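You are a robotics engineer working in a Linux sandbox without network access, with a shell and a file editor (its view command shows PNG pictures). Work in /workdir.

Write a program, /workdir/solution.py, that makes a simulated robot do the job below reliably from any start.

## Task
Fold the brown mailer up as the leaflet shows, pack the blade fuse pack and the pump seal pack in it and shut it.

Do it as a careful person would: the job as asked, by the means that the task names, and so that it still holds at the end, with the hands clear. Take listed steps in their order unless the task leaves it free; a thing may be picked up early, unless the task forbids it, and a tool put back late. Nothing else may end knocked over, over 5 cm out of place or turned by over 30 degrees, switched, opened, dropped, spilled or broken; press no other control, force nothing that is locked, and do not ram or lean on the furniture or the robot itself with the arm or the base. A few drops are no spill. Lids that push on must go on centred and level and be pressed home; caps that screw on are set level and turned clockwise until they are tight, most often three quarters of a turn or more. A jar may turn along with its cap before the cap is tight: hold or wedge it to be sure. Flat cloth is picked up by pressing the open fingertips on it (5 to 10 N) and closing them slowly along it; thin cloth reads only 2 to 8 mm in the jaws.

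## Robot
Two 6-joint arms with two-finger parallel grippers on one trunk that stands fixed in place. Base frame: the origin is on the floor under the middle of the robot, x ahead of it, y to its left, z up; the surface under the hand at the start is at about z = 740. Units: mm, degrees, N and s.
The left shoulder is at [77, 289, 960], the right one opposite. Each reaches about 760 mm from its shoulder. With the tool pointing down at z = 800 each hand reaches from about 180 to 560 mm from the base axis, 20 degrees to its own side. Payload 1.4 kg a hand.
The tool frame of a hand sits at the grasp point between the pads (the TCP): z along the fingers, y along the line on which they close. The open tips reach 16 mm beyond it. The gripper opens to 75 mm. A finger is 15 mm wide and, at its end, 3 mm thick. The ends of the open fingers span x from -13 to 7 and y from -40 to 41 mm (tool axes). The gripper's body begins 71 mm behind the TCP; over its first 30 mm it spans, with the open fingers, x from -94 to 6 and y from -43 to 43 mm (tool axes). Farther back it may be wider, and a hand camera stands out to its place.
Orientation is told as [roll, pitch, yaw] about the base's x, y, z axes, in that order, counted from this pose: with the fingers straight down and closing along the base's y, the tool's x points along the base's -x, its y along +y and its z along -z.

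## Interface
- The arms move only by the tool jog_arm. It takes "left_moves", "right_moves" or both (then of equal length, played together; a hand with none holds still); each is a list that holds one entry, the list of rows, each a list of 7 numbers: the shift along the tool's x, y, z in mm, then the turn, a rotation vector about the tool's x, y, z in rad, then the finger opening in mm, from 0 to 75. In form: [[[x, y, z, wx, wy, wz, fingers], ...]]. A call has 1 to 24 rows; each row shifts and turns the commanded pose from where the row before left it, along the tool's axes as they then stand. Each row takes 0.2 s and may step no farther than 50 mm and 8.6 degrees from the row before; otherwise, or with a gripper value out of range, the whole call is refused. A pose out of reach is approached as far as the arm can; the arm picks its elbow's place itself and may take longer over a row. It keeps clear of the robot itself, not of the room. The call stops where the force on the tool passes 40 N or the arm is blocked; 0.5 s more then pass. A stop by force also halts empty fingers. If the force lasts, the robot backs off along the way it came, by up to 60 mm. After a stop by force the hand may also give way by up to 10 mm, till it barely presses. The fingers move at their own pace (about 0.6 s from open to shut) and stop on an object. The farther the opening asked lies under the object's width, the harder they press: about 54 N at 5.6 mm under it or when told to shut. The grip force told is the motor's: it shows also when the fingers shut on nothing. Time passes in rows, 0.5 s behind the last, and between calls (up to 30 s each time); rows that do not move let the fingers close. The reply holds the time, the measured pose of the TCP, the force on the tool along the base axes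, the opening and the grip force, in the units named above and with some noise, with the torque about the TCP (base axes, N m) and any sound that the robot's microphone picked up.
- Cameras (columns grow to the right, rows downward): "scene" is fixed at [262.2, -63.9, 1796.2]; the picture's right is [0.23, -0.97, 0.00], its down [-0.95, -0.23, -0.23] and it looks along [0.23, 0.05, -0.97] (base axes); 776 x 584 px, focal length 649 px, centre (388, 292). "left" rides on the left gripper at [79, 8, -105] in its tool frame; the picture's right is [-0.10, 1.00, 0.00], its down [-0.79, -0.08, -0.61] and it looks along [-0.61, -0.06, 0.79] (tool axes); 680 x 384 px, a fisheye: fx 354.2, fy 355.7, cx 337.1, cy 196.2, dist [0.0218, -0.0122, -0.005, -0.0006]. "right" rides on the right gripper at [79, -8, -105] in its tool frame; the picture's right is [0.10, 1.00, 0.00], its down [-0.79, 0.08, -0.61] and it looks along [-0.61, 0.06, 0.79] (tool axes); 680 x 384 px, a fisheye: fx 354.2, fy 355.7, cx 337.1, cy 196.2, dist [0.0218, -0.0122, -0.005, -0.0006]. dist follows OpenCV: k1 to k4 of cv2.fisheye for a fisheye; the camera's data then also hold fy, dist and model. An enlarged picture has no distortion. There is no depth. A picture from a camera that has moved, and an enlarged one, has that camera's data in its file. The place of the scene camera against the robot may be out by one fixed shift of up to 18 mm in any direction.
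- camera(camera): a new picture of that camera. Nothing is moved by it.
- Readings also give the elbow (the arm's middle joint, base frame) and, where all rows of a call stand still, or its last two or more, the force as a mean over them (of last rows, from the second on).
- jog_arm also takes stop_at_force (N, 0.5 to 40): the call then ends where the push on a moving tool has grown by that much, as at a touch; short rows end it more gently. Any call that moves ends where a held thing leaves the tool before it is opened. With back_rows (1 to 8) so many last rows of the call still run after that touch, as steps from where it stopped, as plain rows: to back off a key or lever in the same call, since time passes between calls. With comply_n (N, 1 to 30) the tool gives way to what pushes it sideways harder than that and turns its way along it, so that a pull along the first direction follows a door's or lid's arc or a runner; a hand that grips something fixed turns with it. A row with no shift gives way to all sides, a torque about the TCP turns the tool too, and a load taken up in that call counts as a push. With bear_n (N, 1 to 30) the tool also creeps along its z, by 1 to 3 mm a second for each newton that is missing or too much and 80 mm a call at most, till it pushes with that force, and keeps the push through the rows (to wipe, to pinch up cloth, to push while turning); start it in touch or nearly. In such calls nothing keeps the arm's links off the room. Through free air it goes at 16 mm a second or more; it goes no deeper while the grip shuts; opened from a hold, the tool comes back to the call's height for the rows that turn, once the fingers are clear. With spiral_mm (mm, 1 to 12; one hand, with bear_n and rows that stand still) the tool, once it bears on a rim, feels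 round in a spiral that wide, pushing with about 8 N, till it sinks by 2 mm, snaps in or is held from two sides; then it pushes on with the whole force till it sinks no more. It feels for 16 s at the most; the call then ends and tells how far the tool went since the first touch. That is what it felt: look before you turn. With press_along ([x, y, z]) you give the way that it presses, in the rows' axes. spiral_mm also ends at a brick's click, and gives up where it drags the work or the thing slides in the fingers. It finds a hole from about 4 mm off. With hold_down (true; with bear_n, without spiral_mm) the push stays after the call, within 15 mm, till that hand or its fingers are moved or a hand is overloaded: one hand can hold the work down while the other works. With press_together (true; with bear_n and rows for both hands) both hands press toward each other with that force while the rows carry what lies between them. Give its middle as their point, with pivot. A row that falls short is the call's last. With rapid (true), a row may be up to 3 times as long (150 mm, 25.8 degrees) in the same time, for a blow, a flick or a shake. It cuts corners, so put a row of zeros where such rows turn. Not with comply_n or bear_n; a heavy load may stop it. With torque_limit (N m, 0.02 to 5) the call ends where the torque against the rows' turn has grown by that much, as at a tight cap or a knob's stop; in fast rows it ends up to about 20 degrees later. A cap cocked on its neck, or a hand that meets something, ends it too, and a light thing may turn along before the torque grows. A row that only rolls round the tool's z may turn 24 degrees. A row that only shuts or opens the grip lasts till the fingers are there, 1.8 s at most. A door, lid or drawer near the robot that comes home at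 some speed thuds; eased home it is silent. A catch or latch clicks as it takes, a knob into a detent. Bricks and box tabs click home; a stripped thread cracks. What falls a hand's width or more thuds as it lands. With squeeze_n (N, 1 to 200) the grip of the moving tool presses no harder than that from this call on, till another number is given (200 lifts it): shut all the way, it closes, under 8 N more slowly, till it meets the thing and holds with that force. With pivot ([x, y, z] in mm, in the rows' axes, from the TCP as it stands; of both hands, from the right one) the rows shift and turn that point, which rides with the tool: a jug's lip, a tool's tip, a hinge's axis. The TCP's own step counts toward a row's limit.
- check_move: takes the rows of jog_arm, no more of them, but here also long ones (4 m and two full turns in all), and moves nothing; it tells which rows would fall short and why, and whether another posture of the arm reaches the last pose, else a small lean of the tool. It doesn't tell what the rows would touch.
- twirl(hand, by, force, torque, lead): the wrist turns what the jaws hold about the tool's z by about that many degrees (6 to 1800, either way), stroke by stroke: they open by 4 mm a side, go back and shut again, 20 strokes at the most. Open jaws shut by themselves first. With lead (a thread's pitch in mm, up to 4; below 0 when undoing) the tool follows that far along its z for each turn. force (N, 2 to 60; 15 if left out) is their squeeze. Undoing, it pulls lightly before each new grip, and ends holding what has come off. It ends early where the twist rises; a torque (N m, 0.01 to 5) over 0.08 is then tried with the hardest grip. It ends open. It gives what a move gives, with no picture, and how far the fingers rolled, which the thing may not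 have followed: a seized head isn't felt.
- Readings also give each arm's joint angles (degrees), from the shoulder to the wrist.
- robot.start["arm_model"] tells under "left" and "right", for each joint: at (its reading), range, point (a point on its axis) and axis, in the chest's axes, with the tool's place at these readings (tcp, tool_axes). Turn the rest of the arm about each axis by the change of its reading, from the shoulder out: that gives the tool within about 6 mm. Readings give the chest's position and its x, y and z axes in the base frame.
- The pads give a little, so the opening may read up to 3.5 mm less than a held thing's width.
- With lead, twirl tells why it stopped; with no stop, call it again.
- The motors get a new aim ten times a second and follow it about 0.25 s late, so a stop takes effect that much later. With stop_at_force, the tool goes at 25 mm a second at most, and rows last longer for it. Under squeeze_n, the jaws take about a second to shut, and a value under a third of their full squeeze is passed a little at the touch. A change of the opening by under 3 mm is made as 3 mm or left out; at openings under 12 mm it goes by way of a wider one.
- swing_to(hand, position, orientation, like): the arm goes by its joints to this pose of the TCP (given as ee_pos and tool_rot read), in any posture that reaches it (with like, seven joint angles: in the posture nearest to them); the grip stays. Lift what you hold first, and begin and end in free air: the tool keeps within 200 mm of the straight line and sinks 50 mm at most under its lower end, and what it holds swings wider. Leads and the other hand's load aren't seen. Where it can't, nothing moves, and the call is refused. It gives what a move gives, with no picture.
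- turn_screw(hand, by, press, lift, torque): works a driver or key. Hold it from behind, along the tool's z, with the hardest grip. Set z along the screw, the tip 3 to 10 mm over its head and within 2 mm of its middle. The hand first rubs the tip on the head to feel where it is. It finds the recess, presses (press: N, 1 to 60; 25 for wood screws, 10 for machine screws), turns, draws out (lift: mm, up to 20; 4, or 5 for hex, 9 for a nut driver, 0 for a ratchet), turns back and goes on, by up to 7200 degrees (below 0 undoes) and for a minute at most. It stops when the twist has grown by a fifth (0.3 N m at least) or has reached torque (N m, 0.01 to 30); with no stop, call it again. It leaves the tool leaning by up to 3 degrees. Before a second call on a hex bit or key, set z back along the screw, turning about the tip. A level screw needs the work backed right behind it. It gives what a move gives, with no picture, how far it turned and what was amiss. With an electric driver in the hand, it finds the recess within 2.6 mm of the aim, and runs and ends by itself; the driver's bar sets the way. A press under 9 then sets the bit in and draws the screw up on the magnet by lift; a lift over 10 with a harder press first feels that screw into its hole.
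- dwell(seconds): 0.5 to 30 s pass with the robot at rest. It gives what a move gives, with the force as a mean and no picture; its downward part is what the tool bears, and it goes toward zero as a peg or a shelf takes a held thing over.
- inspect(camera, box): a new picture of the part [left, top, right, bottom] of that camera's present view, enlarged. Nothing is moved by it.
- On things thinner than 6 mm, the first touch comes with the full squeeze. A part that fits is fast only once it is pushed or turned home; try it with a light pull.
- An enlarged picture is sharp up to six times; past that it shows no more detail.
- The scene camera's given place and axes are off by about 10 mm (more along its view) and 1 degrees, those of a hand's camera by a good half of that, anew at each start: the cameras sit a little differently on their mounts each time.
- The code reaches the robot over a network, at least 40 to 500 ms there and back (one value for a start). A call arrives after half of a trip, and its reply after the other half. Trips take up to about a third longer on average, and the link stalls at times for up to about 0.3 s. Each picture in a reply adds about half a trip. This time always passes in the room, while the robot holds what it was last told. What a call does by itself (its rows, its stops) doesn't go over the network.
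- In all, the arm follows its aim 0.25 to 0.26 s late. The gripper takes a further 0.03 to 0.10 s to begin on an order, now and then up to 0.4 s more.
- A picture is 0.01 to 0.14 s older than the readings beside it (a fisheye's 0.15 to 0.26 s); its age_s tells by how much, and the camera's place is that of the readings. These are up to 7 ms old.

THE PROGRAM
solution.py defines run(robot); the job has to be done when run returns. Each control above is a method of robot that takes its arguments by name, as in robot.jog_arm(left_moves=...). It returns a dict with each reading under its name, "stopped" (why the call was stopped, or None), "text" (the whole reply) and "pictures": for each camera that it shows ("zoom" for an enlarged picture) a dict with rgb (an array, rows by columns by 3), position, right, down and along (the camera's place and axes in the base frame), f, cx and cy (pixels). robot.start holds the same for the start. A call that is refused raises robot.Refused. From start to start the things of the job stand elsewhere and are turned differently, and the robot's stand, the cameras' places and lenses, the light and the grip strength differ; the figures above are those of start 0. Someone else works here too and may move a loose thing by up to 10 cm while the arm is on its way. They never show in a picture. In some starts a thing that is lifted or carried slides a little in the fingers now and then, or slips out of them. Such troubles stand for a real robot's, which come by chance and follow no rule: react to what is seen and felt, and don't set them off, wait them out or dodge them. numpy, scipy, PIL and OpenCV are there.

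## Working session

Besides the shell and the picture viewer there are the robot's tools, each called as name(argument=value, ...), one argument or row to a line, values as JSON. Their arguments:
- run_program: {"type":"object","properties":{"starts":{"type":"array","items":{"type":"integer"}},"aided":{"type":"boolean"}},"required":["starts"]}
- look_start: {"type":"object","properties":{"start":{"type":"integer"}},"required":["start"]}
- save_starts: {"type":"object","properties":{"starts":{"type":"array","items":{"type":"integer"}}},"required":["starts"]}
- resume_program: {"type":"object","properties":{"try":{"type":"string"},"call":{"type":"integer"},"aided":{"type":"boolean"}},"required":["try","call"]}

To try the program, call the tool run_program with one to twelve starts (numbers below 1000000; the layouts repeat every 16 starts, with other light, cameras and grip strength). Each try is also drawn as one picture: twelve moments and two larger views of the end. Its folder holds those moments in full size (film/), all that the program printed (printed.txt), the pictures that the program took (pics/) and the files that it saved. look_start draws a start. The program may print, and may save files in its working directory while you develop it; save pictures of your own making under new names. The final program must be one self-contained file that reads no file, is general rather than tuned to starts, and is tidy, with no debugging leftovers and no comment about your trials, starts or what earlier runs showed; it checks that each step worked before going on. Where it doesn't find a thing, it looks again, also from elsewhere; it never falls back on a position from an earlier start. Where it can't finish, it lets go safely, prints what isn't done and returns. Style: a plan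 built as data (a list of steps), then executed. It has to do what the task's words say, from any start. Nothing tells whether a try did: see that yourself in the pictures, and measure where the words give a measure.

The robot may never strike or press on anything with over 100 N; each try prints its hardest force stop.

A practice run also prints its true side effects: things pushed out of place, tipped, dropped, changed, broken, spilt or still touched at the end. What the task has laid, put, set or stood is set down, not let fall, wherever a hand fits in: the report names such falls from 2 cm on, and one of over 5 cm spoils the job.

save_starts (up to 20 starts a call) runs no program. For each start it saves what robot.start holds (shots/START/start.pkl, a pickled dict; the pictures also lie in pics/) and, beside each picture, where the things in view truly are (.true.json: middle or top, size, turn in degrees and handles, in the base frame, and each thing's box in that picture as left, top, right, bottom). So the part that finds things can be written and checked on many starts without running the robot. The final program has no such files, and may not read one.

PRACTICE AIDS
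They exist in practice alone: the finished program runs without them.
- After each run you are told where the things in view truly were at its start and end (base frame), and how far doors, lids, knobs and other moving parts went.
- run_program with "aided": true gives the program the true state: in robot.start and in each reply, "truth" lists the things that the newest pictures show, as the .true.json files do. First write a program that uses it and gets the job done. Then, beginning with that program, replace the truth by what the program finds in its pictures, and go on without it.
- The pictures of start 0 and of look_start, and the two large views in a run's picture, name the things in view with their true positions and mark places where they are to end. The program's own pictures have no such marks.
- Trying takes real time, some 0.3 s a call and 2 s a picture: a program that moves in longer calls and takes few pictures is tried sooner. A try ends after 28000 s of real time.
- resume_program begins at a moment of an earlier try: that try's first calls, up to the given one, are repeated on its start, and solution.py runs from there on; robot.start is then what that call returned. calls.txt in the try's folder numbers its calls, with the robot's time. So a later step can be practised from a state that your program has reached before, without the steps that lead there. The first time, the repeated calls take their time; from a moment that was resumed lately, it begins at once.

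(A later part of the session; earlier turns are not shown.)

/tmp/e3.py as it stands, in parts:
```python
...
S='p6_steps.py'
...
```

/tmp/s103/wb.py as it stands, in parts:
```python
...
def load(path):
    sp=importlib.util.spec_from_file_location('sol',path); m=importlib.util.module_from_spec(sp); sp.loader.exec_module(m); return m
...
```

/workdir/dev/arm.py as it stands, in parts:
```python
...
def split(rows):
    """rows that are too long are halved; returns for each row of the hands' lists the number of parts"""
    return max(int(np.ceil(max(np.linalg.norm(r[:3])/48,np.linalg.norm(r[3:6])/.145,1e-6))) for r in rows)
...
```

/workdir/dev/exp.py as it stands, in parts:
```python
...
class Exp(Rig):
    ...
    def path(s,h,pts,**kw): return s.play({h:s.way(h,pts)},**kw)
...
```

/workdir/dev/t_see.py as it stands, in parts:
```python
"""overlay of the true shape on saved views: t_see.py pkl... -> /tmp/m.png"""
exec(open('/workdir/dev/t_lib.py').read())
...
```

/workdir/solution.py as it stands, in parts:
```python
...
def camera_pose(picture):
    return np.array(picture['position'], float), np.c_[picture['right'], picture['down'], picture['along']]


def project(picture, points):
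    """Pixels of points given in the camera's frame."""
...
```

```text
truly, at the start (base frame, mm): brown mailer middle [467.0, -24.0, 741.0], turned -118.0 degrees; blade fuse pack middle [490.0, 350.0, 749.0], turned 86.0 degrees; brown mailer inside top [471.0, -26.0, 743.0], turned -118.0 degrees; pump seal pack middle [501.0, -398.0, 749.0], turned -61.0 degrees; brown mailer front wall middle [390.0, 17.0, 741.0], turned to 0.0 degrees (shut 90.0, open 0.0); brown mailer left front ear middle [446.0, 123.0, 741.0], turned to -0.0 degrees (shut 90.0, open 0.0); brown mailer right front ear middle [335.0, -90.0, 741.0], turned to -0.0 degrees (shut 90.0, open 0.0); brown mailer left outer wall middle [528.0, 91.0, 741.0], turned to -0.0 degrees (shut 90.0, open 0.0); brown mailer left wall top middle [544.0, 122.0, 741.0], turned to 0.0 degrees (shut 90.0, open 0.0); brown mailer left inner wall middle [560.0, 153.0, 741.0], turned to 0.0 degrees (shut 90.0, open 0.0); brown mailer right outer wall middle [407.0, -139.0, 741.0], turned to -0.0 degrees (shut 90.0, open 0.0); brown mailer right wall top middle [391.0, -170.0, 741.0], turned to 0.0 degrees (shut 90.0, open 0.0); brown mailer back wall middle [546.0, -65.0, 741.0], turned to -0.0 degrees (shut 90.0, open 0.0); brown mailer left back ear middle [600.0, 42.0, 741.0], turned to 0.0 degrees (shut 90.0, open 0.0); brown mailer right inner wall middle [375.0, -200.0, 741.0], turned to 0.0 degrees (shut 90.0, open 0.0); brown mailer right back ear middle [488.0, -170.0, 741.0], turned to 0.0 degrees (shut 90.0, open 0.0)
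truly, at the end (base frame, mm): brown mailer middle [376.0, 2.0, 741.0], turned -94.0 degrees; brown mailer left wall top middle [383.0, 97.0, 805.0], turned to 89.0 degrees (shut 90.0, open 0.0); brown mailer right wall top middle [369.0, -93.0, 805.0], turned to 87.3 degrees (shut 90.0, open 0.0); brown mailer left front ear middle [351.0, 99.0, 772.0], turned to 89.5 degrees (shut 90.0, open 0.0); brown mailer left outer wall middle [383.0, 100.0, 773.0], turned to 89.6 degrees (shut 90.0, open 0.0); brown mailer right front ear middle [338.0, -91.0, 772.0], turned to 89.5 degrees (shut 90.0, open 0.0); brown mailer right outer wall middle [369.0, -97.0, 773.0], turned to 89.6 degrees (shut 90.0, open 0.0); brown mailer left inner wall middle [383.0, 93.0, 774.0], turned to 90.3 degrees (shut 90.0, open 0.0); brown mailer right inner wall middle [370.0, -90.0, 774.0], turned to 92.1 degrees (shut 90.0, open 0.0); brown mailer left lid wing middle [383.0, 87.0, 779.0], turned to 93.2 degrees (shut 90.0, open 0.0); brown mailer right lid wing middle [371.0, -84.0, 779.0], turned to 93.0 degrees (shut 90.0, open 0.0)
truly, parts that move: brown mailer front wall turns from 90 (shut) to 0 (open) degrees: 0 at the start, 0 to 141.7 on the way, 89.2 at the end; brown mailer left front ear turns from 90 (shut) to 0 (open) degrees: -0 at the start, -11.2 to 154.2 on the way, 89.5 at the end; brown mailer right front ear turns from 90 (shut) to 0 (open) degrees: -0 at the start, -11.2 to 153.1 on the way, 89.5 at the end; brown mailer left outer wall turns from 90 (shut) to 0 (open) degrees: -0 at the start, -0.4 to 90.4 on the way, 89.6 at the end; brown mailer left wall top turns from 90 (shut) to 0 (open) degrees: 0 at the start, -0.3 to 99.2 on the way, 89 at the end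; brown mailer left inner wall turns from 90 (shut) to 0 (open) degrees: 0 at the start, 0 to 109.2 on the way, 90.3 at the end; brown mailer right outer wall turns from 90 (shut) to 0 (open) degrees: -0 at the start, -0 to 90.4 on the way, 89.6 at the end; brown mailer right wall top turns from 90 (shut) to 0 (open) degrees: 0 at the start, -0.2 to 88.1 on the way, 87.3 at the end
The mailer is folded, packed and shut.

start 117: the program ran to its end; ended at 1176 s after 646 calls; force stops 0; side effects: none; picture: runs/092_start117/film.png
truly, at the start (base frame, mm): brown mailer middle [414.0, -7.0, 741.0], turned -112.0 degrees; blade fuse pack middle [478.0, 349.0, 749.0], turned -58.0 degrees; brown mailer inside top [417.0, -9.0, 743.0], turned -112.0 degrees; pump seal pack middle [449.0, -270.0, 749.0], turned -82.0 degrees; brown mailer left front ear middle [378.0, 136.0, 741.0], turned to -0.0 degrees (shut 90.0, open 0.0); brown mailer front wall middle [332.0, 25.0, 741.0], turned to 0.0 degrees (shut 90.0, open 0.0); brown mailer left outer wall middle [462.0, 113.0, 741.0], turned to -0.0 degrees (shut 90.0, open 0.0); brown mailer left wall top middle [475.0, 145.0, 741.0], turned to 0.0 degrees (shut 90.0, open 0.0); brown mailer left inner wall middle [488.0, 177.0, 741.0], turned to 0.0 degrees (shut 90.0, open 0.0); brown mailer right front ear middle [288.0, -86.0, 741.0], turned to -0.0 degrees (shut 90.0, open 0.0); brown mailer left back ear middle [539.0, 71.0, 741.0], turned to 0.0 degrees (shut 90.0, open 0.0); brown mailer right inner wall middle [339.0, -192.0, 741.0], turned to 0.0 degrees (shut 90.0, open 0.0); brown mailer back wall middle [495.0, -40.0, 741.0], turned to -0.0 degrees (shut 90.0, open 0.0); brown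 mailer right outer wall middle [365.0, -128.0, 741.0], turned to -0.0 degrees (shut 90.0, open 0.0); brown mailer right wall top middle [352.0, -160.0, 741.0], turned to 0.0 degrees (shut 90.0, open 0.0); brown mailer right back ear middle [449.0, -151.0, 741.0], turned to 0.0 degrees (shut 90.0, open 0.0)
truly, at the end (base frame, mm): brown mailer middle [358.0, 1.0, 741.0], turned -94.0 degrees; brown mailer right wall top middle [351.0, -94.0, 805.0], turned to 88.0 degrees (shut 90.0, open 0.0); brown mailer right outer wall middle [351.0, -97.0, 773.0], turned to 89.6 degrees (shut 90.0, open 0.0); brown mailer right front ear middle [319.0, -92.0, 772.0], turned to 89.5 degrees (shut 90.0, open 0.0); brown mailer left wall top middle [364.0, 96.0, 805.0], turned to 89.6 degrees (shut 90.0, open 0.0); brown mailer left front ear middle [332.0, 98.0, 772.0], turned to 89.5 degrees (shut 90.0, open 0.0); brown mailer right inner wall middle [351.0, -90.0, 774.0], turned to 91.3 degrees (shut 90.0, open 0.0); brown mailer right lid wing middle [353.0, -84.0, 779.0], turned to 94.0 degrees (shut 90.0, open 0.0); brown mailer left outer wall middle [364.0, 99.0, 773.0], turned to 89.6 degrees (shut 90.0, open 0.0); brown mailer left inner wall middle [364.0, 92.0, 774.0], turned to 89.8 degrees (shut 90.0, open 0.0); brown mailer left lid wing middle [364.0, 86.0, 779.0], turned to 93.6 degrees (shut 90.0, open 0.0)
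truly, parts that move: brown mailer left front ear turns from 90 (shut) to 0 (open) degrees: -0 at the start, -11.5 to 150.1 on the way, 89.5 at the end; brown mailer front wall turns from 90 (shut) to 0 (open) degrees: 0 at the start, -0.4 to 141.9 on the way, 89.2 at the end; brown mailer left outer wall turns from 90 (shut) to 0 (open) degrees: -0 at the start, -0.3 to 90.4 on the way, 89.6 at the end; brown mailer left wall top turns from 90 (shut) to 0 (open) degrees: 0 at the start, -0.3 to 99.5 on the way, 89.6 at the end; brown mailer left inner wall turns from 90 (shut) to 0 (open) degrees: 0 at the start, 0 to 110.5 on the way, 89.8 at the end; brown mailer right front ear turns from 90 (shut) to 0 (open) degrees: -0 at the start, -11.5 to 153.8 on the way, 89.5 at the end; brown mailer left back ear turns from 90 (shut) to 0 (open) degrees: 0 at the start, -7.3 to 150.4 on the way, 89.5 at the end; brown mailer right inner wall turns from 90 (shut) to 0 (open) degrees: 0 at the start, 0 to 111.8 on the way, 91.3 at the end
The mailer is folded, packed and shut.

start 119: the program ran to its end; ended at 1386 s after 653 calls; force stops 0; side effects: none; picture: runs/092_start119/film.png
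truly, at the start (base frame, mm): brown mailer middle [473.0, -67.0, 741.0], turned -80.0 degrees; blade fuse pack middle [517.0, 267.0, 749.0], turned -96.0 degrees; brown mailer inside top [477.0, -67.0, 743.0], turned -80.0 degrees; pump seal pack middle [526.0, -492.0, 749.0], turned -83.0 degrees; brown mailer right front ear middle [410.0, -201.0, 741.0], turned to -0.0 degrees (shut 90.0, open 0.0); brown mailer front wall middle [387.0, -83.0, 741.0], turned to 0.0 degrees (shut 90.0, open 0.0); brown mailer right outer wall middle [497.0, -195.0, 741.0], turned to -0.0 degrees (shut 90.0, open 0.0); brown mailer right wall top middle [503.0, -230.0, 741.0], turned to 0.0 degrees (shut 90.0, open 0.0); brown mailer right inner wall middle [509.0, -263.0, 741.0], turned to 0.0 degrees (shut 90.0, open 0.0); brown mailer left front ear middle [366.0, 35.0, 741.0], turned to -0.0 degrees (shut 90.0, open 0.0); brown mailer right back ear middle [580.0, -170.0, 741.0], turned to 0.0 degrees (shut 90.0, open 0.0); brown mailer back wall middle [560.0, -51.0, 741.0], turned to -0.0 degrees (shut 90.0, open 0.0); brown mailer left outer wall middle [450.0, 60.0, 741.0], turned to -0.0 degrees (shut 90.0, open 0.0); brown mailer left wall top middle [444.0, 95.0, 741.0], turned to 0.0 degrees (shut 90.0, open 0.0); brown mailer left back ear middle [537.0, 66.0, 741.0], turned to 0.0 degrees (shut 90.0, open 0.0); brown mailer right lid wing middle [665.0, -144.0, 741.0], turned to 0.0 degrees (shut 90.0, open 0.0)
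truly, at the end (base frame, mm): brown mailer right wall top middle [358.0, -106.0, 805.0], turned to 88.0 degrees (shut 90.0, open 0.0); brown mailer right front ear middle [326.0, -106.0, 772.0], turned to 89.5 degrees (shut 90.0, open 0.0); brown mailer right outer wall middle [357.0, -109.0, 773.0], turned to 89.6 degrees (shut 90.0, open 0.0); brown mailer right inner wall middle [358.0, -102.0, 774.0], turned to 91.3 degrees (shut 90.0, open 0.0); brown mailer right lid wing middle [358.0, -96.0, 779.0], turned to 93.8 degrees (shut 90.0, open 0.0); brown mailer left wall top middle [358.0, 85.0, 805.0], turned to 88.6 degrees (shut 90.0, open 0.0); brown mailer left front ear middle [327.0, 85.0, 772.0], turned to 89.5 degrees (shut 90.0, open 0.0); brown mailer left outer wall middle [358.0, 88.0, 773.0], turned to 89.6 degrees (shut 90.0, open 0.0); brown mailer left inner wall middle [358.0, 81.0, 774.0], turned to 90.7 degrees (shut 90.0, open 0.0); brown mailer left lid wing middle [359.0, 75.0, 779.0], turned to 93.0 degrees (shut 90.0, open 0.0); brown mailer lid middle [358.0, -11.0, 802.0], turned to 91.2 degrees (shut 90.0, open 0.0)
truly, parts that move: brown mailer right front ear turns from 90 (shut) to 0 (open) degrees: -0 at the start, -10.7 to 150.8 on the way, 89.5 at the end; brown mailer front wall turns from 90 (shut) to 0 (open) degrees: 0 at the start, -0.5 to 141.5 on the way, 89.2 at the end; brown mailer right outer wall turns from 90 (shut) to 0 (open) degrees: -0 at the start, -0 to 90.4 on the way, 89.6 at the end; brown mailer right wall top turns from 90 (shut) to 0 (open) degrees: 0 at the start, -0.4 to 89.2 on the way, 88 at the end; brown mailer right inner wall turns from 90 (shut) to 0 (open) degrees: 0 at the start, -0.1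 to 119.2 on the way, 91.3 at the end; brown mailer left front ear turns from 90 (shut) to 0 (open) degrees: -0 at the start, -10.7 to 153.5 on the way, 89.5 at the end; brown mailer right back ear turns from 90 (shut) to 0 (open) degrees: 0 at the start, -8.8 to 144.6 on the way, 89.5 at the end; brown mailer back wall turns from 90 (shut) to 0 (open) degrees: -0 at the start, -0 to 98.2 on the way, 91.2 at the end
The mailer is folded, packed and shut.

start 121: the program ran to its end; ended at 1487 s after 751 calls; force stops 0; side effects: none; picture: runs/092_start121/film.png
truly, at the start (base frame, mm): brown mailer middle [486.0, 45.0, 741.0], turned -151.0 degrees; blade fuse pack middle [458.0, 309.0, 749.0], turned -114.0 degrees; brown mailer inside top [488.0, 41.0, 743.0], turned -151.0 degrees; pump seal pack middle [454.0, -340.0, 749.0], turned -109.0 degrees; brown mailer right front ear middle [339.0, 63.0, 741.0], turned to -0.0 degrees (shut 90.0, open 0.0); brown mailer front wall middle [444.0, 122.0, 741.0], turned to 0.0 degrees (shut 90.0, open 0.0); brown mailer right inner wall middle [311.0, -51.0, 741.0], turned to 0.0 degrees (shut 90.0, open 0.0); brown mailer right wall top middle [341.0, -34.0, 741.0], turned to 0.0 degrees (shut 90.0, open 0.0); brown mailer right outer wall middle [372.0, -18.0, 741.0], turned to -0.0 degrees (shut 90.0, open 0.0); brown mailer right back ear middle [422.0, -89.0, 741.0], turned to 0.0 degrees (shut 90.0, open 0.0); brown mailer right lid wing middle [473.0, -161.0, 741.0], turned to 0.0 degrees (shut 90.0, open 0.0); brown mailer left front ear middle [549.0, 178.0, 741.0], turned to -0.0 degrees (shut 90.0, open 0.0); brown mailer back wall middle [528.0, -33.0, 741.0], turned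 to -0.0 degrees (shut 90.0, open 0.0); brown mailer lid middle [570.0, -108.0, 741.0], turned to -0.0 degrees (shut 90.0, open 0.0); brown mailer left outer wall middle [600.0, 107.0, 741.0], turned to -0.0 degrees (shut 90.0, open 0.0); brown mailer left wall top middle [630.0, 124.0, 741.0], turned to 0.0 degrees (shut 90.0, open 0.0)
truly, at the end (base frame, mm): brown mailer middle [369.0, -19.0, 741.0], turned -90.0 degrees; brown mailer right wall top middle [369.0, -115.0, 805.0], turned to 88.6 degrees (shut 90.0, open 0.0); brown mailer right front ear middle [337.0, -115.0, 772.0], turned to 89.5 degrees (shut 90.0, open 0.0); brown mailer right outer wall middle [369.0, -118.0, 773.0], turned to 89.6 degrees (shut 90.0, open 0.0); brown mailer right inner wall middle [369.0, -111.0, 774.0], turned to 90.8 degrees (shut 90.0, open 0.0); brown mailer left wall top middle [368.0, 76.0, 805.0], turned to 88.5 degrees (shut 90.0, open 0.0); brown mailer right lid wing middle [370.0, -104.0, 779.0], turned to 95.1 degrees (shut 90.0, open 0.0); brown mailer left front ear middle [336.0, 75.0, 772.0], turned to 89.5 degrees (shut 90.0, open 0.0); brown mailer left outer wall middle [368.0, 79.0, 773.0], turned to 89.6 degrees (shut 90.0, open 0.0); brown mailer left inner wall middle [368.0, 72.0, 774.0], turned to 90.8 degrees (shut 90.0, open 0.0); brown mailer left lid wing middle [369.0, 65.0, 779.0], turned to 95.1 degrees (shut 90.0, open 0.0)
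truly, parts that move: brown mailer right front ear turns from 90 (shut) to 0 (open) degrees: -0 at the start, -12.2 to 158.9 on the way, 89.5 at the end; brown mailer front wall turns from 90 (shut) to 0 (open) degrees: 0 at the start, -0.1 to 142.2 on the way, 89.2 at the end; brown mailer right inner wall turns from 90 (shut) to 0 (open) degrees: 0 at the start, -0.1 to 115.2 on the way, 90.8 at the end; brown mailer right wall top turns from 90 (shut) to 0 (open) degrees: 0 at the start, -0.3 to 89 on the way, 88.6 at the end; brown mailer right outer wall turns from 90 (shut) to 0 (open) degrees: -0 at the start, -0 to 90.4 on the way, 89.6 at the end; brown mailer right back ear turns from 90 (shut) to 0 (open) degrees: 0 at the start, -7.9 to 165.9 on the way, 89.5 at the end; brown mailer right lid wing turns from 90 (shut) to 0 (open) degrees: 0 at the start, -0.1 to 158.8 on the way, 95.1 at the end; brown mailer left front ear turns from 90 (shut) to 0 (open) degrees: -0 at the start, -12.2 to 145.9 on the way, 89.5 at the end
The mailer is folded, packed and shut.

start 122: the program ran to its end; ended at 1274 s after 669 calls; force stops 0; side effects: none; picture: runs/092_start122/film.png
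truly, at the start (base frame, mm): brown mailer middle [333.0, -35.0, 741.0], turned -104.0 degrees; blade fuse pack middle [376.0, 289.0, 749.0], turned -100.0 degrees; brown mailer inside top [337.0, -36.0, 743.0], turned -104.0 degrees; pump seal pack middle [348.0, -417.0, 749.0], turned -102.0 degrees; brown mailer left front ear middle [279.0, 103.0, 741.0], turned to -0.0 degrees (shut 90.0, open 0.0); brown mailer front wall middle [248.0, -13.0, 741.0], turned to 0.0 degrees (shut 90.0, open 0.0); brown mailer right wall top middle [293.0, -195.0, 741.0], turned to 0.0 degrees (shut 90.0, open 0.0); brown mailer left outer wall middle [365.0, 91.0, 741.0], turned to -0.0 degrees (shut 90.0, open 0.0); brown mailer right inner wall middle [285.0, -228.0, 741.0], turned to 0.0 degrees (shut 90.0, open 0.0); brown mailer right outer wall middle [301.0, -161.0, 741.0], turned to -0.0 degrees (shut 90.0, open 0.0); brown mailer right back ear middle [388.0, -172.0, 741.0], turned to 0.0 degrees (shut 90.0, open 0.0); brown mailer left wall top middle [374.0, 125.0, 741.0], turned to 0.0 degrees (shut 90.0, open 0.0); brown mailer left inner wall middle [382.0, 158.0, 741.0], turned to 0.0 degrees (shut 90.0, open 0.0); brown mailer right front ear middle [220.0, -130.0, 741.0], turned to -0.0 degrees (shut 90.0, open 0.0); brown mailer right lid wing middle [476.0, -184.0, 741.0], turned to 0.0 degrees (shut 90.0, open 0.0); brown mailer left back ear middle [447.0, 60.0, 741.0], turned to 0.0 degrees (shut 90.0, open 0.0)
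truly, at the end (base frame, mm): brown mailer middle [374.0, -7.0, 741.0], turned -90.0 degrees; brown mailer right wall top middle [374.0, -102.0, 805.0], turned to 88.3 degrees (shut 90.0, open 0.0); brown mailer right front ear middle [342.0, -102.0, 772.0], turned to 89.5 degrees (shut 90.0, open 0.0); brown mailer right outer wall middle [374.0, -105.0, 773.0], turned to 89.6 degrees (shut 90.0, open 0.0); brown mailer right inner wall middle [374.0, -98.0, 774.0], turned to 91.0 degrees (shut 90.0, open 0.0); brown mailer left wall top middle [373.0, 89.0, 805.0], turned to 88.5 degrees (shut 90.0, open 0.0); brown mailer right lid wing middle [375.0, -92.0, 779.0], turned to 94.6 degrees (shut 90.0, open 0.0); brown mailer left front ear middle [342.0, 88.0, 772.0], turned to 89.5 degrees (shut 90.0, open 0.0); brown mailer left outer wall middle [373.0, 92.0, 773.0], turned to 89.6 degrees (shut 90.0, open 0.0); brown mailer left lid wing middle [374.0, 80.0, 779.0], turned to 91.5 degrees (shut 90.0, open 0.0); brown mailer lid middle [374.0, -7.0, 802.0], turned to 91.3 degrees (shut 90.0, open 0.0)
truly, parts that move: brown mailer left front ear turns from 90 (shut) to 0 (open) degrees: -0 at the start, -10.1 to 153.6 on the way, 89.5 at the end; brown mailer front wall turns from 90 (shut) to 0 (open) degrees: 0 at the start, 0 to 141.2 on the way, 89.2 at the end; brown mailer right wall top turns from 90 (shut) to 0 (open) degrees: 0 at the start, -0.3 to 89.1 on the way, 88.3 at the end; brown mailer left outer wall turns from 90 (shut) to 0 (open) degrees: -0 at the start, -0.2 to 90.4 on the way, 89.6 at the end; brown mailer right inner wall turns from 90 (shut) to 0 (open) degrees: 0 at the start, 0 to 116.7 on the way, 91 at the end; brown mailer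 right outer wall turns from 90 (shut) to 0 (open) degrees: -0 at the start, -0 to 90.5 on the way, 89.6 at the end; brown mailer right back ear turns from 90 (shut) to 0 (open) degrees: 0 at the start, -7.7 to 145.7 on the way, 89.5 at the end; brown mailer left wall top turns from 90 (shut) to 0 (open) degrees: 0 at the start, -0.3 to 99.3 on the way, 88.5 at the end
The mailer is folded, packed and shut.

start 124: the program ran to its end; ended at 1299 s after 660 calls; force stops 0; side effects: none; picture: runs/092_start124/film.png
truly, at the start (base frame, mm): brown mailer middle [423.0, -52.0, 741.0], turned -79.0 degrees; blade fuse pack middle [403.0, 315.0, 749.0], turned -10.0 degrees; brown mailer inside top [427.0, -51.0, 743.0], turned -79.0 degrees; pump seal pack middle [416.0, -358.0, 749.0], turned -89.0 degrees; brown mailer left front ear middle [316.0, 50.0, 741.0], turned to -0.0 degrees (shut 90.0, open 0.0); brown mailer left wall top middle [393.0, 110.0, 741.0], turned to 0.0 degrees (shut 90.0, open 0.0); brown mailer left inner wall middle [386.0, 144.0, 741.0], turned to 0.0 degrees (shut 90.0, open 0.0); brown mailer left outer wall middle [399.0, 76.0, 741.0], turned to -0.0 degrees (shut 90.0, open 0.0); brown mailer left back ear middle [486.0, 82.0, 741.0], turned to 0.0 degrees (shut 90.0, open 0.0); brown mailer front wall middle [337.0, -68.0, 741.0], turned to 0.0 degrees (shut 90.0, open 0.0); brown mailer back wall middle [510.0, -35.0, 741.0], turned to -0.0 degrees (shut 90.0, open 0.0); brown mailer left lid wing middle [574.0, 89.0, 741.0], turned to 0.0 degrees (shut 90.0, open 0.0); brown mailer right front ear middle [360.0, -186.0, 741.0], turned to -0.0 degrees (shut 90.0, open 0.0); brown mailer lid middle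 [595.0, -19.0, 741.0], turned to -0.0 degrees (shut 90.0, open 0.0); brown mailer right outer wall middle [447.0, -180.0, 741.0], turned to -0.0 degrees (shut 90.0, open 0.0); brown mailer right inner wall middle [460.0, -248.0, 741.0], turned to 0.0 degrees (shut 90.0, open 0.0)
truly, at the end (base frame, mm): brown mailer middle [370.0, -13.0, 741.0], turned -91.0 degrees; brown mailer right wall top middle [369.0, -108.0, 805.0], turned to 88.3 degrees (shut 90.0, open 0.0); brown mailer right front ear middle [337.0, -108.0, 772.0], turned to 89.5 degrees (shut 90.0, open 0.0); brown mailer right outer wall middle [369.0, -112.0, 773.0], turned to 89.6 degrees (shut 90.0, open 0.0); brown mailer right inner wall middle [369.0, -105.0, 774.0], turned to 91.1 degrees (shut 90.0, open 0.0); brown mailer right lid wing middle [370.0, -99.0, 779.0], turned to 92.7 degrees (shut 90.0, open 0.0); brown mailer left wall top middle [372.0, 82.0, 805.0], turned to 89.3 degrees (shut 90.0, open 0.0); brown mailer left front ear middle [340.0, 82.0, 772.0], turned to 89.5 degrees (shut 90.0, open 0.0); brown mailer left outer wall middle [372.0, 85.0, 773.0], turned to 89.6 degrees (shut 90.0, open 0.0); brown mailer left inner wall middle [372.0, 78.0, 774.0], turned to 90.1 degrees (shut 90.0, open 0.0); brown mailer left lid wing middle [372.0, 72.0, 779.0], turned to 95.2 degrees (shut 90.0, open 0.0); brown mailer lid middle [371.0, -13.0, 802.0], turned to 91.3 degrees (shut 90.0, open 0.0)
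truly, parts that move: brown mailer left front ear turns from 90 (shut) to 0 (open) degrees: -0 at the start, -10.2 to 152.2 on the way, 89.5 at the end; brown mailer left wall top turns from 90 (shut) to 0 (open) degrees: 0 at the start, -0.3 to 99.2 on the way, 89.3 at the end; brown mailer left inner wall turns from 90 (shut) to 0 (open) degrees: 0 at the start, 0 to 112.8 on the way, 90.1 at the end; brown mailer left outer wall turns from 90 (shut) to 0 (open) degrees: -0 at the start, -0.4 to 90.4 on the way, 89.6 at the end; brown mailer left back ear turns from 90 (shut) to 0 (open) degrees: 0 at the start, -7.8 to 159.5 on the way, 89.5 at the end; brown mailer front wall turns from 90 (shut) to 0 (open) degrees: 0 at the start, 0 to 141.3 on the way, 89.3 at the end; brown mailer back wall turns from 90 (shut) to 0 (open) degrees: -0 at the start, -0 to 99.1 on the way, 91.1 at the end; brown mailer left lid wing turns from 90 (shut) to 0 (open) degrees: 0 at the start, 0 to 159 on the way, 95.2 at the end
The mailer is folded, packed and shut.

start 125: the program ran to its end; ended at 1276 s after 635 calls; force stops 0; side effects: none; picture: runs/092_start125/film.png
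truly, at the start (base frame, mm): brown mailer middle [287.0, -42.0, 741.0], turned -86.0 degrees; blade fuse pack middle [302.0, 243.0, 749.0], turned -10.0 degrees; brown mailer inside top [291.0, -42.0, 743.0], turned -86.0 degrees; pump seal pack middle [314.0, -417.0, 749.0], turned -99.0 degrees; brown mailer right wall top middle [299.0, -207.0, 741.0], turned to 0.0 degrees (shut 90.0, open 0.0); brown mailer right inner wall middle [301.0, -241.0, 741.0], turned to 0.0 degrees (shut 90.0, open 0.0); brown mailer right outer wall middle [296.0, -172.0, 741.0], turned to -0.0 degrees (shut 90.0, open 0.0); brown mailer right back ear middle [382.0, -156.0, 741.0], turned to 0.0 degrees (shut 90.0, open 0.0); brown mailer left outer wall middle [278.0, 87.0, 741.0], turned to -0.0 degrees (shut 90.0, open 0.0); brown mailer left wall top middle [275.0, 122.0, 741.0], turned to 0.0 degrees (shut 90.0, open 0.0); brown mailer left front ear middle [192.0, 71.0, 741.0], turned to -0.0 degrees (shut 90.0, open 0.0); brown mailer left back ear middle [365.0, 84.0, 741.0], turned to 0.0 degrees (shut 90.0, open 0.0); brown mailer front wall middle [200.0, -49.0, 741.0], turned to 0.0 degrees (shut 90.0, open 0.0); brown mailer left inner wall middle [273.0, 156.0, 741.0], turned to 0.0 degrees (shut 90.0, open 0.0); brown mailer back wall middle [375.0, -36.0, 741.0], turned to -0.0 degrees (shut 90.0, open 0.0); brown mailer right front ear middle [209.0, -168.0, 741.0], turned to -0.0 degrees (shut 90.0, open 0.0)
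truly, at the end (base frame, mm): brown mailer middle [378.0, 4.0, 741.0], turned -91.0 degrees; brown mailer right wall top middle [376.0, -91.0, 805.0], turned to 87.5 degrees (shut 90.0, open 0.0); brown mailer left wall top middle [379.0, 100.0, 805.0], turned to 89.3 degrees (shut 90.0, open 0.0); brown mailer right front ear middle [344.0, -90.0, 772.0], turned to 89.5 degrees (shut 90.0, open 0.0); brown mailer right outer wall middle [376.0, -94.0, 773.0], turned to 89.6 degrees (shut 90.0, open 0.0); brown mailer left outer wall middle [379.0, 103.0, 773.0], turned to 89.6 degrees (shut 90.0, open 0.0); brown mailer right inner wall middle [376.0, -87.0, 774.0], turned to 91.8 degrees (shut 90.0, open 0.0); brown mailer left inner wall middle [379.0, 96.0, 774.0], turned to 90.1 degrees (shut 90.0, open 0.0); brown mailer right lid wing middle [377.0, -81.0, 779.0], turned to 93.6 degrees (shut 90.0, open 0.0); brown mailer left lid wing middle [380.0, 90.0, 779.0], turned to 93.9 degrees (shut 90.0, open 0.0)
truly, parts that move: brown mailer right wall top turns from 90 (shut) to 0 (open) degrees: 0 at the start, -0.3 to 88.7 on the way, 87.5 at the end; brown mailer right inner wall turns from 90 (shut) to 0 (open) degrees: 0 at the start, 0 to 113.5 on the way, 91.8 at the end; brown mailer right outer wall turns from 90 (shut) to 0 (open) degrees: -0 at the start, -0 to 90.6 on the way, 89.6 at the end; brown mailer right back ear turns from 90 (shut) to 0 (open) degrees: 0 at the start, -8 to 152.1 on the way, 89.5 at the end; brown mailer left outer wall turns from 90 (shut) to 0 (open) degrees: -0 at the start, -0.4 to 90.4 on the way, 89.6 at the end; brown mailer left wall top turns from 90 (shut) to 0 (open) degrees: 0 at the start, -0.2 to 99.3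 on the way, 89.3 at the end; brown mailer left front ear turns from 90 (shut) to 0 (open) degrees: -0 at the start, -10.6 to 151.1 on the way, 89.5 at the end; brown mailer left back ear turns from 90 (shut) to 0 (open) degrees: 0 at the start, -8 to 151.1 on the way, 89.5 at the end
The mailer is folded, packed and shut.

start 126: the program ran to its end; ended at 1247 s after 645 calls; force stops 0; side effects: none; picture: runs/092_start126/film.png
truly, at the start (base frame, mm): brown mailer middle [311.0, -129.0, 741.0], turned -95.0 degrees; blade fuse pack middle [353.0, 301.0, 749.0], turned 80.0 degrees; brown mailer inside top [315.0, -129.0, 743.0], turned -95.0 degrees; pump seal pack middle [346.0, -446.0, 749.0], turned -57.0 degrees; brown mailer left wall top middle [325.0, 36.0, 741.0], turned to 0.0 degrees (shut 90.0, open 0.0); brown mailer left inner wall middle [328.0, 70.0, 741.0], turned to 0.0 degrees (shut 90.0, open 0.0); brown mailer left front ear middle [235.0, -2.0, 741.0], turned to -0.0 degrees (shut 90.0, open 0.0); brown mailer left outer wall middle [322.0, 1.0, 741.0], turned to -0.0 degrees (shut 90.0, open 0.0); brown mailer left back ear middle [407.0, -16.0, 741.0], turned to 0.0 degrees (shut 90.0, open 0.0); brown mailer front wall middle [224.0, -121.0, 741.0], turned to 0.0 degrees (shut 90.0, open 0.0); brown mailer right inner wall middle [295.0, -327.0, 741.0], turned to 0.0 degrees (shut 90.0, open 0.0); brown mailer back wall middle [399.0, -136.0, 741.0], turned to -0.0 degrees (shut 90.0, open 0.0); brown mailer left lid wing middle [494.0, -33.0, 741.0], turned to 0.0 degrees (shut 90.0, open 0.0); brown mailer right wall top middle [297.0, -293.0, 741.0], turned to 0.0 degrees (shut 90.0, open 0.0);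 brown mailer lid middle [485.0, -143.0, 741.0], turned to -0.0 degrees (shut 90.0, open 0.0); brown mailer right front ear middle [215.0, -241.0, 741.0], turned to -0.0 degrees (shut 90.0, open 0.0)
truly, at the end (base frame, mm): brown mailer middle [406.0, 1.0, 741.0], turned -94.0 degrees; brown mailer right wall top middle [399.0, -94.0, 805.0], turned to 87.8 degrees (shut 90.0, open 0.0); brown mailer right front ear middle [368.0, -91.0, 772.0], turned to 89.5 degrees (shut 90.0, open 0.0); brown mailer left wall top middle [413.0, 96.0, 805.0], turned to 88.8 degrees (shut 90.0, open 0.0); brown mailer right outer wall middle [399.0, -97.0, 773.0], turned to 89.6 degrees (shut 90.0, open 0.0); brown mailer left front ear middle [381.0, 98.0, 772.0], turned to 89.5 degrees (shut 90.0, open 0.0); brown mailer right inner wall middle [400.0, -90.0, 774.0], turned to 91.5 degrees (shut 90.0, open 0.0); brown mailer left outer wall middle [413.0, 100.0, 773.0], turned to 89.6 degrees (shut 90.0, open 0.0); brown mailer right lid wing middle [401.0, -84.0, 779.0], turned to 92.8 degrees (shut 90.0, open 0.0); brown mailer left inner wall middle [412.0, 93.0, 774.0], turned to 90.5 degrees (shut 90.0, open 0.0); brown mailer left lid wing middle [413.0, 86.0, 779.0], turned to 94.3 degrees (shut 90.0, open 0.0)
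truly, parts that move: brown mailer left wall top turns from 90 (shut) to 0 (open) degrees: 0 at the start, -0.3 to 98.9 on the way, 88.8 at the end; brown mailer left inner wall turns from 90 (shut) to 0 (open) degrees: 0 at the start, 0 to 108.2 on the way, 90.5 at the end; brown mailer left front ear turns from 90 (shut) to 0 (open) degrees: -0 at the start, -10.1 to 150.1 on the way, 89.5 at the end; brown mailer left outer wall turns from 90 (shut) to 0 (open) degrees: -0 at the start, -0.3 to 90.4 on the way, 89.6 at the end; brown mailer left back ear turns from 90 (shut) to 0 (open) degrees: 0 at the start, -7.8 to 153.8 on the way, 89.5 at the end; brown mailer front wall turns from 90 (shut) to 0 (open) degrees: 0 at the start, 0 to 141.3 on the way, 89.2 at the end; brown mailer right inner wall turns from 90 (shut) to 0 (open) degrees: 0 at the start, 0 to 114.8 on the way, 91.5 at the end; brown mailer back wall turns from 90 (shut) to 0 (open) degrees: -0 at the start, -0 to 98.4 on the way, 91.2 at the end
The mailer is folded, packed and shut.

start 127: the program ran to its end; ended at 1400 s after 712 calls; force stops 0; side effects: none; picture: runs/092_start127/film.png
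truly, at the start (base frame, mm): brown mailer middle [413.0, -31.0, 741.0], turned -127.0 degrees; blade fuse pack middle [449.0, 235.0, 749.0], turned 35.0 degrees; brown mailer inside top [416.0, -34.0, 743.0], turned -127.0 degrees; pump seal pack middle [409.0, -378.0, 749.0], turned -65.0 degrees; brown mailer right inner wall middle [293.0, -190.0, 741.0], turned to 0.0 degrees (shut 90.0, open 0.0); brown mailer left front ear middle [416.0, 117.0, 741.0], turned to -0.0 degrees (shut 90.0, open 0.0); brown mailer right lid wing middle [486.0, -225.0, 741.0], turned to 0.0 degrees (shut 90.0, open 0.0); brown mailer right back ear middle [410.0, -179.0, 741.0], turned to 0.0 degrees (shut 90.0, open 0.0); brown mailer right wall top middle [314.0, -163.0, 741.0], turned to 0.0 degrees (shut 90.0, open 0.0)
truly, at the end (base frame, mm): brown mailer middle [367.0, -21.0, 741.0], turned -92.0 degrees; brown mailer right wall top middle [364.0, -117.0, 805.0], turned to 88.3 degrees (shut 90.0, open 0.0); brown mailer right front ear middle [332.0, -116.0, 772.0], turned to 89.5 degrees (shut 90.0, open 0.0); brown mailer right outer wall middle [364.0, -120.0, 773.0], turned to 89.6 degrees (shut 90.0, open 0.0); brown mailer right inner wall middle [364.0, -113.0, 774.0], turned to 91.0 degrees (shut 90.0, open 0.0); brown mailer right lid wing middle [365.0, -106.0, 779.0], turned to 95.0 degrees (shut 90.0, open 0.0); brown mailer left wall top middle [370.0, 74.0, 805.0], turned to 88.7 degrees (shut 90.0, open 0.0); brown mailer left outer wall middle [370.0, 77.0, 773.0], turned to 89.6 degrees (shut 90.0, open 0.0); brown mailer left inner wall middle [369.0, 70.0, 774.0], turned to 90.7 degrees (shut 90.0, open 0.0); brown mailer left lid wing middle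 [370.0, 64.0, 779.0], turned to 94.5 degrees (shut 90.0, open 0.0); brown mailer lid middle [367.0, -21.0, 802.0], turned to 91.2 degrees (shut 90.0, open 0.0); brown mailer front wall middle [310.0, -20.0, 773.0], turned to 89.2 degrees (shut 90.0, open 0.0); brown mailer tuck flap middle [313.0, -20.0, 772.0], turned to 88.4 degrees (shut 90.0, open 0.0)
truly, parts that move: brown mailer right inner wall turns from 90 (shut) to 0 (open) degrees: 0 at the start, -0.1 to 113.1 on the way, 91 at the end; brown mailer left front ear turns from 90 (shut) to 0 (open) degrees: -0 at the start, -11.4 to 153.7 on the way, 89.7 at the end; brown mailer right lid wing turns from 90 (shut) to 0 (open) degrees: 0 at the start, -2.1 to 158.5 on the way, 95 at the end; brown mailer right back ear turns from 90 (shut) to 0 (open) degrees: 0 at the start, -7.9 to 152.8 on the way, 89.5 at the end; brown mailer right wall top turns from 90 (shut) to 0 (open) degrees: 0 at the start, -0.3 to 89.2 on the way, 88.3 at the end; brown mailer right outer wall turns from 90 (shut) to 0 (open) degrees: -0 at the start, -0 to 90.5 on the way, 89.6 at the end; brown mailer right front ear turns from 90 (shut) to 0 (open) degrees: -0 at the start, -11.4 to 154 on the way, 89.5 at the end; brown mailer left inner wall turns from 90 (shut) to 0 (open) degrees: 0 at the start, 0 to 108.1 on the way, 90.7 at the end
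The mailer is folded, packed and shut.
```

View /workdir/runs/092_start112/film.png

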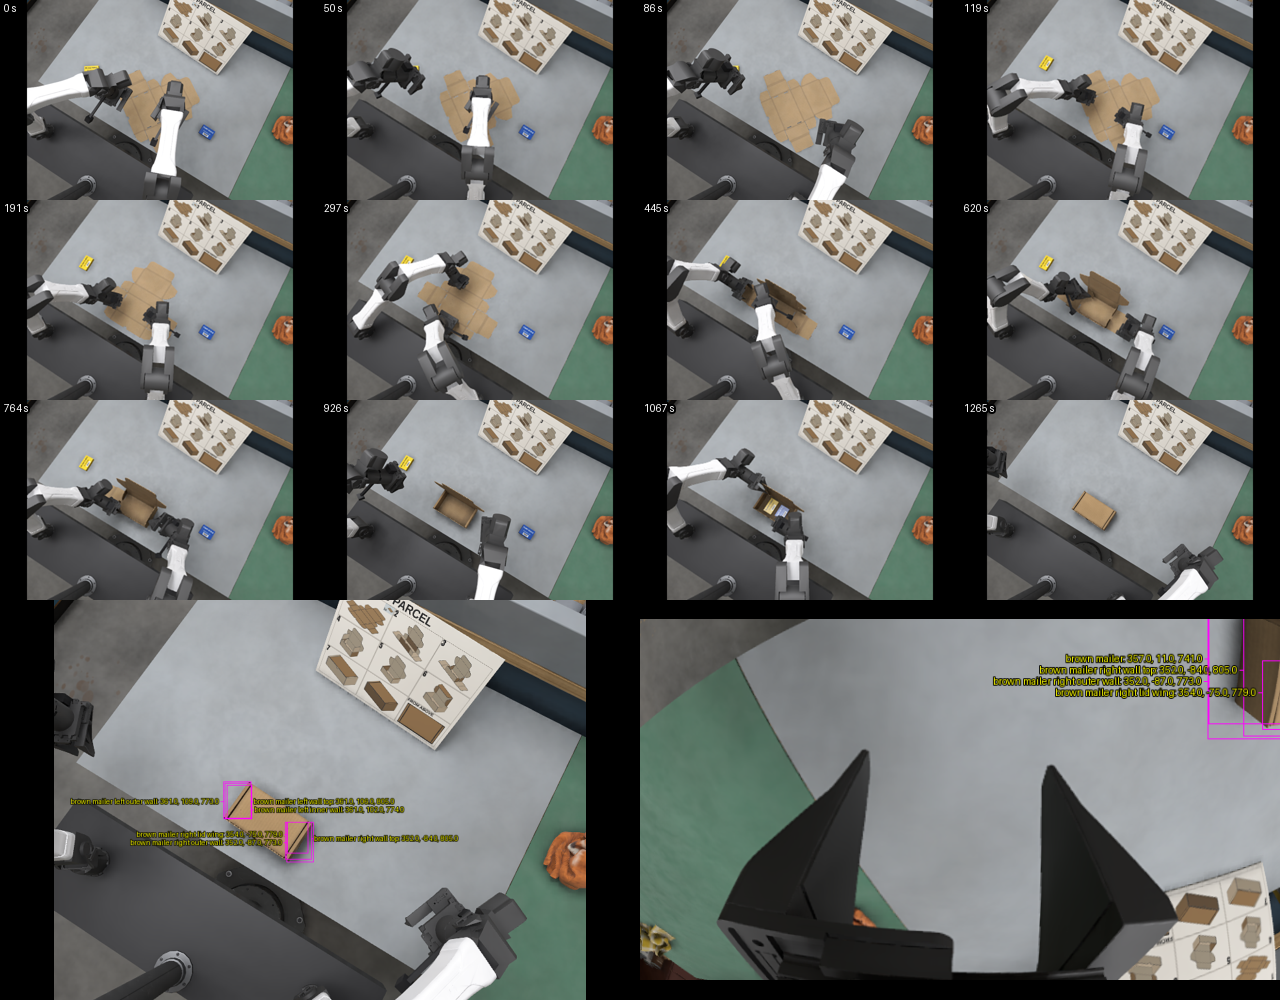

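```bash
cd /workdir; ls runs/092_start112 runs/092_start112/film; ls runs/092_start112/pics | wc -l; ls runs/092_start112/pics | tail -12; tail -22 runs/092_start112/calls.txt | cut -c1-160; cat dev/mont.py
```

```text
runs/092_start112:
calls.txt
film
film.png
pics
printed.txt
solution.py

runs/092_start112/film:
00_0s.png
01_50s.png
02_86s.png
03_119s.png
04_191s.png
05_297s.png
06_445s.png
07_620s.png
08_764s.png
09_926s.png
10_1067s.png
11_1265s.png
372
697_right.json
697_right.png
705_zoom.json
705_zoom.png
706_left.json
706_left.png
720_zoom.json
720_zoom.png
721_left.json
721_left.png
722_right.json
722_right.png
647 1219.4 s jog_arm
648 1220.9 s jog_arm
649 1222.5 s jog_arm
650 1223.5 s jog_arm
651 1223.6 s inspect
652 1223.9 s camera
653 1225.7 s jog_arm
654 1226.7 s jog_arm
655 1227.7 s jog_arm
656 1228.8 s jog_arm
657 1231.0 s jog_arm
658 1232.0 s jog_arm
659 1232.9 s jog_arm
660 1233.7 s jog_arm
661 1234.8 s jog_arm
662 1255.4 s dwell
663 1257.4 s jog_arm
664 1260.3 s jog_arm
665 1260.4 s inspect
666 1260.6 s camera
667 1260.8 s camera
668 1265.4 s jog_arm
import sys,cv2,numpy as np,os
# mont.py out cols scale files...
out,cols,sc=sys.argv[1],int(sys.argv[2]),float(sys.argv[3]); fs=sys.argv[4:]
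ims=[cv2.resize(cv2.imread(f),None,fx=sc,fy=sc,interpolation=cv2.INTER_AREA if sc<1 else cv2.INTER_CUBIC) for f in fs]
W=max(i.shape[1] for i in ims)
rows=[]
for r in range(0,len(ims),cols):
    H=max(i.shape[0] for i in ims[r:r+cols]); row=np.zeros((H,W*cols,3),np.uint8)
    for k,i in enumerate(ims[r:r+cols]):
        row[:i.shape[0],k*W:k*W+i.shape[1]]=i
        cv2.putText(row,os.path.basename(fs[r+k])[:-4],(k*W+4,14),0,0.5,(0,255,255),1)
    rows.append(row)
cv2.imwrite(out,np.vstack(rows))
```

```bash
cd /workdir; cat > /tmp/endm.py <<'EOF'
import sys,glob,os,cv2,numpy as np,json
sys.path.insert(0,'/workdir'); import importlib.util
sp=importlib.util.spec_from_file_location('sol','/workdir/solution.py'); S=importlib.util.module_from_spec(sp); sp.loader.exec_module(S)
def crop(f,c,size=300,half=None):
    im=cv2.imread(f); m=json.load(open(f[:-4]+'.json')); m=m.get('camera_data',m)
    try:
        pl,ax=S.camera_pose(m); P=np.array([[c[0]+a,c[1]+b,740+h] for a in(-75,75) for b in(-115,115) for h in(0,70)]); px=S.project(m,(P-pl)@ax)
        ce=(px.min(0)+px.max(0))/2; h=(px.max(0)-px.min(0)).max()/2*1.05
    except Exception as e:
        ce=np.array(im.shape[1::-1])/2; h=max(im.shape[:2])/2
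    k=size/(2*h); return cv2.warpAffine(im,np.float32([[k,0,size/2-k*ce[0]],[0,k,size/2-k*ce[1]]]),(size,size),flags=cv2.INTER_CUBIC)
rows=[]
for r in sorted(glob.glob(f'/workdir/runs/{sys.argv[1]}_*')):
    P=sorted(glob.glob(r+'/pics/*.png')); c=(375,-5)
    last=[f for f in P if f.endswith('_right.png')][-1]; lz=[f for f in P if f.endswith('zoom.png')]
    best=None
    for f in lz[-14:]+[f for f in P if not f.endswith(('zoom.png','scene.png'))][-26:]:
        t=crop(f,c); hsv=cv2.cvtColor(t,cv2.COLOR_BGR2HSV).astype(int); H,Sa,V=hsv[...,0]*2,hsv[...,1],hsv[...,2]
        sc=min(((H>46)&(H<70)&(Sa>90)&(V>70)).sum(),((H>205)&(H<255)&(Sa>80)&(V>50)).sum())
        if best is None or sc>best[0]: best=(sc,t)
    a,b=best[1].copy(),crop(last,c); cv2.putText(a,r.split('start')[1],(4,22),0,0.8,(0,255,255),2); rows.append(np.hstack([a,b]))
while len(rows)%3: rows.append(rows[0]*0)
cv2.imwrite('/tmp/m.png',np.vstack([np.hstack(rows[i:i+3]) for i in range(0,len(rows),3)]))
EOF
python3 /tmp/endm.py 092; head -c 600 runs/092_start112/pics/722_right.json
```

```text
{"position": [232.2, -289.7, 1049.8], "right": [-0.5643, 0.8237, -0.055], "down": [0.2817, 0.2547, 0.925], "along": [0.776, 0.5067, -0.3757], "f": 354.2, "cx": 337.1, "cy": 196.2, "fy": 355.7, "dist": [0.0218, -0.0122, -0.005, -0.0006], "model": "fisheye", "age_s": 0.22}
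```

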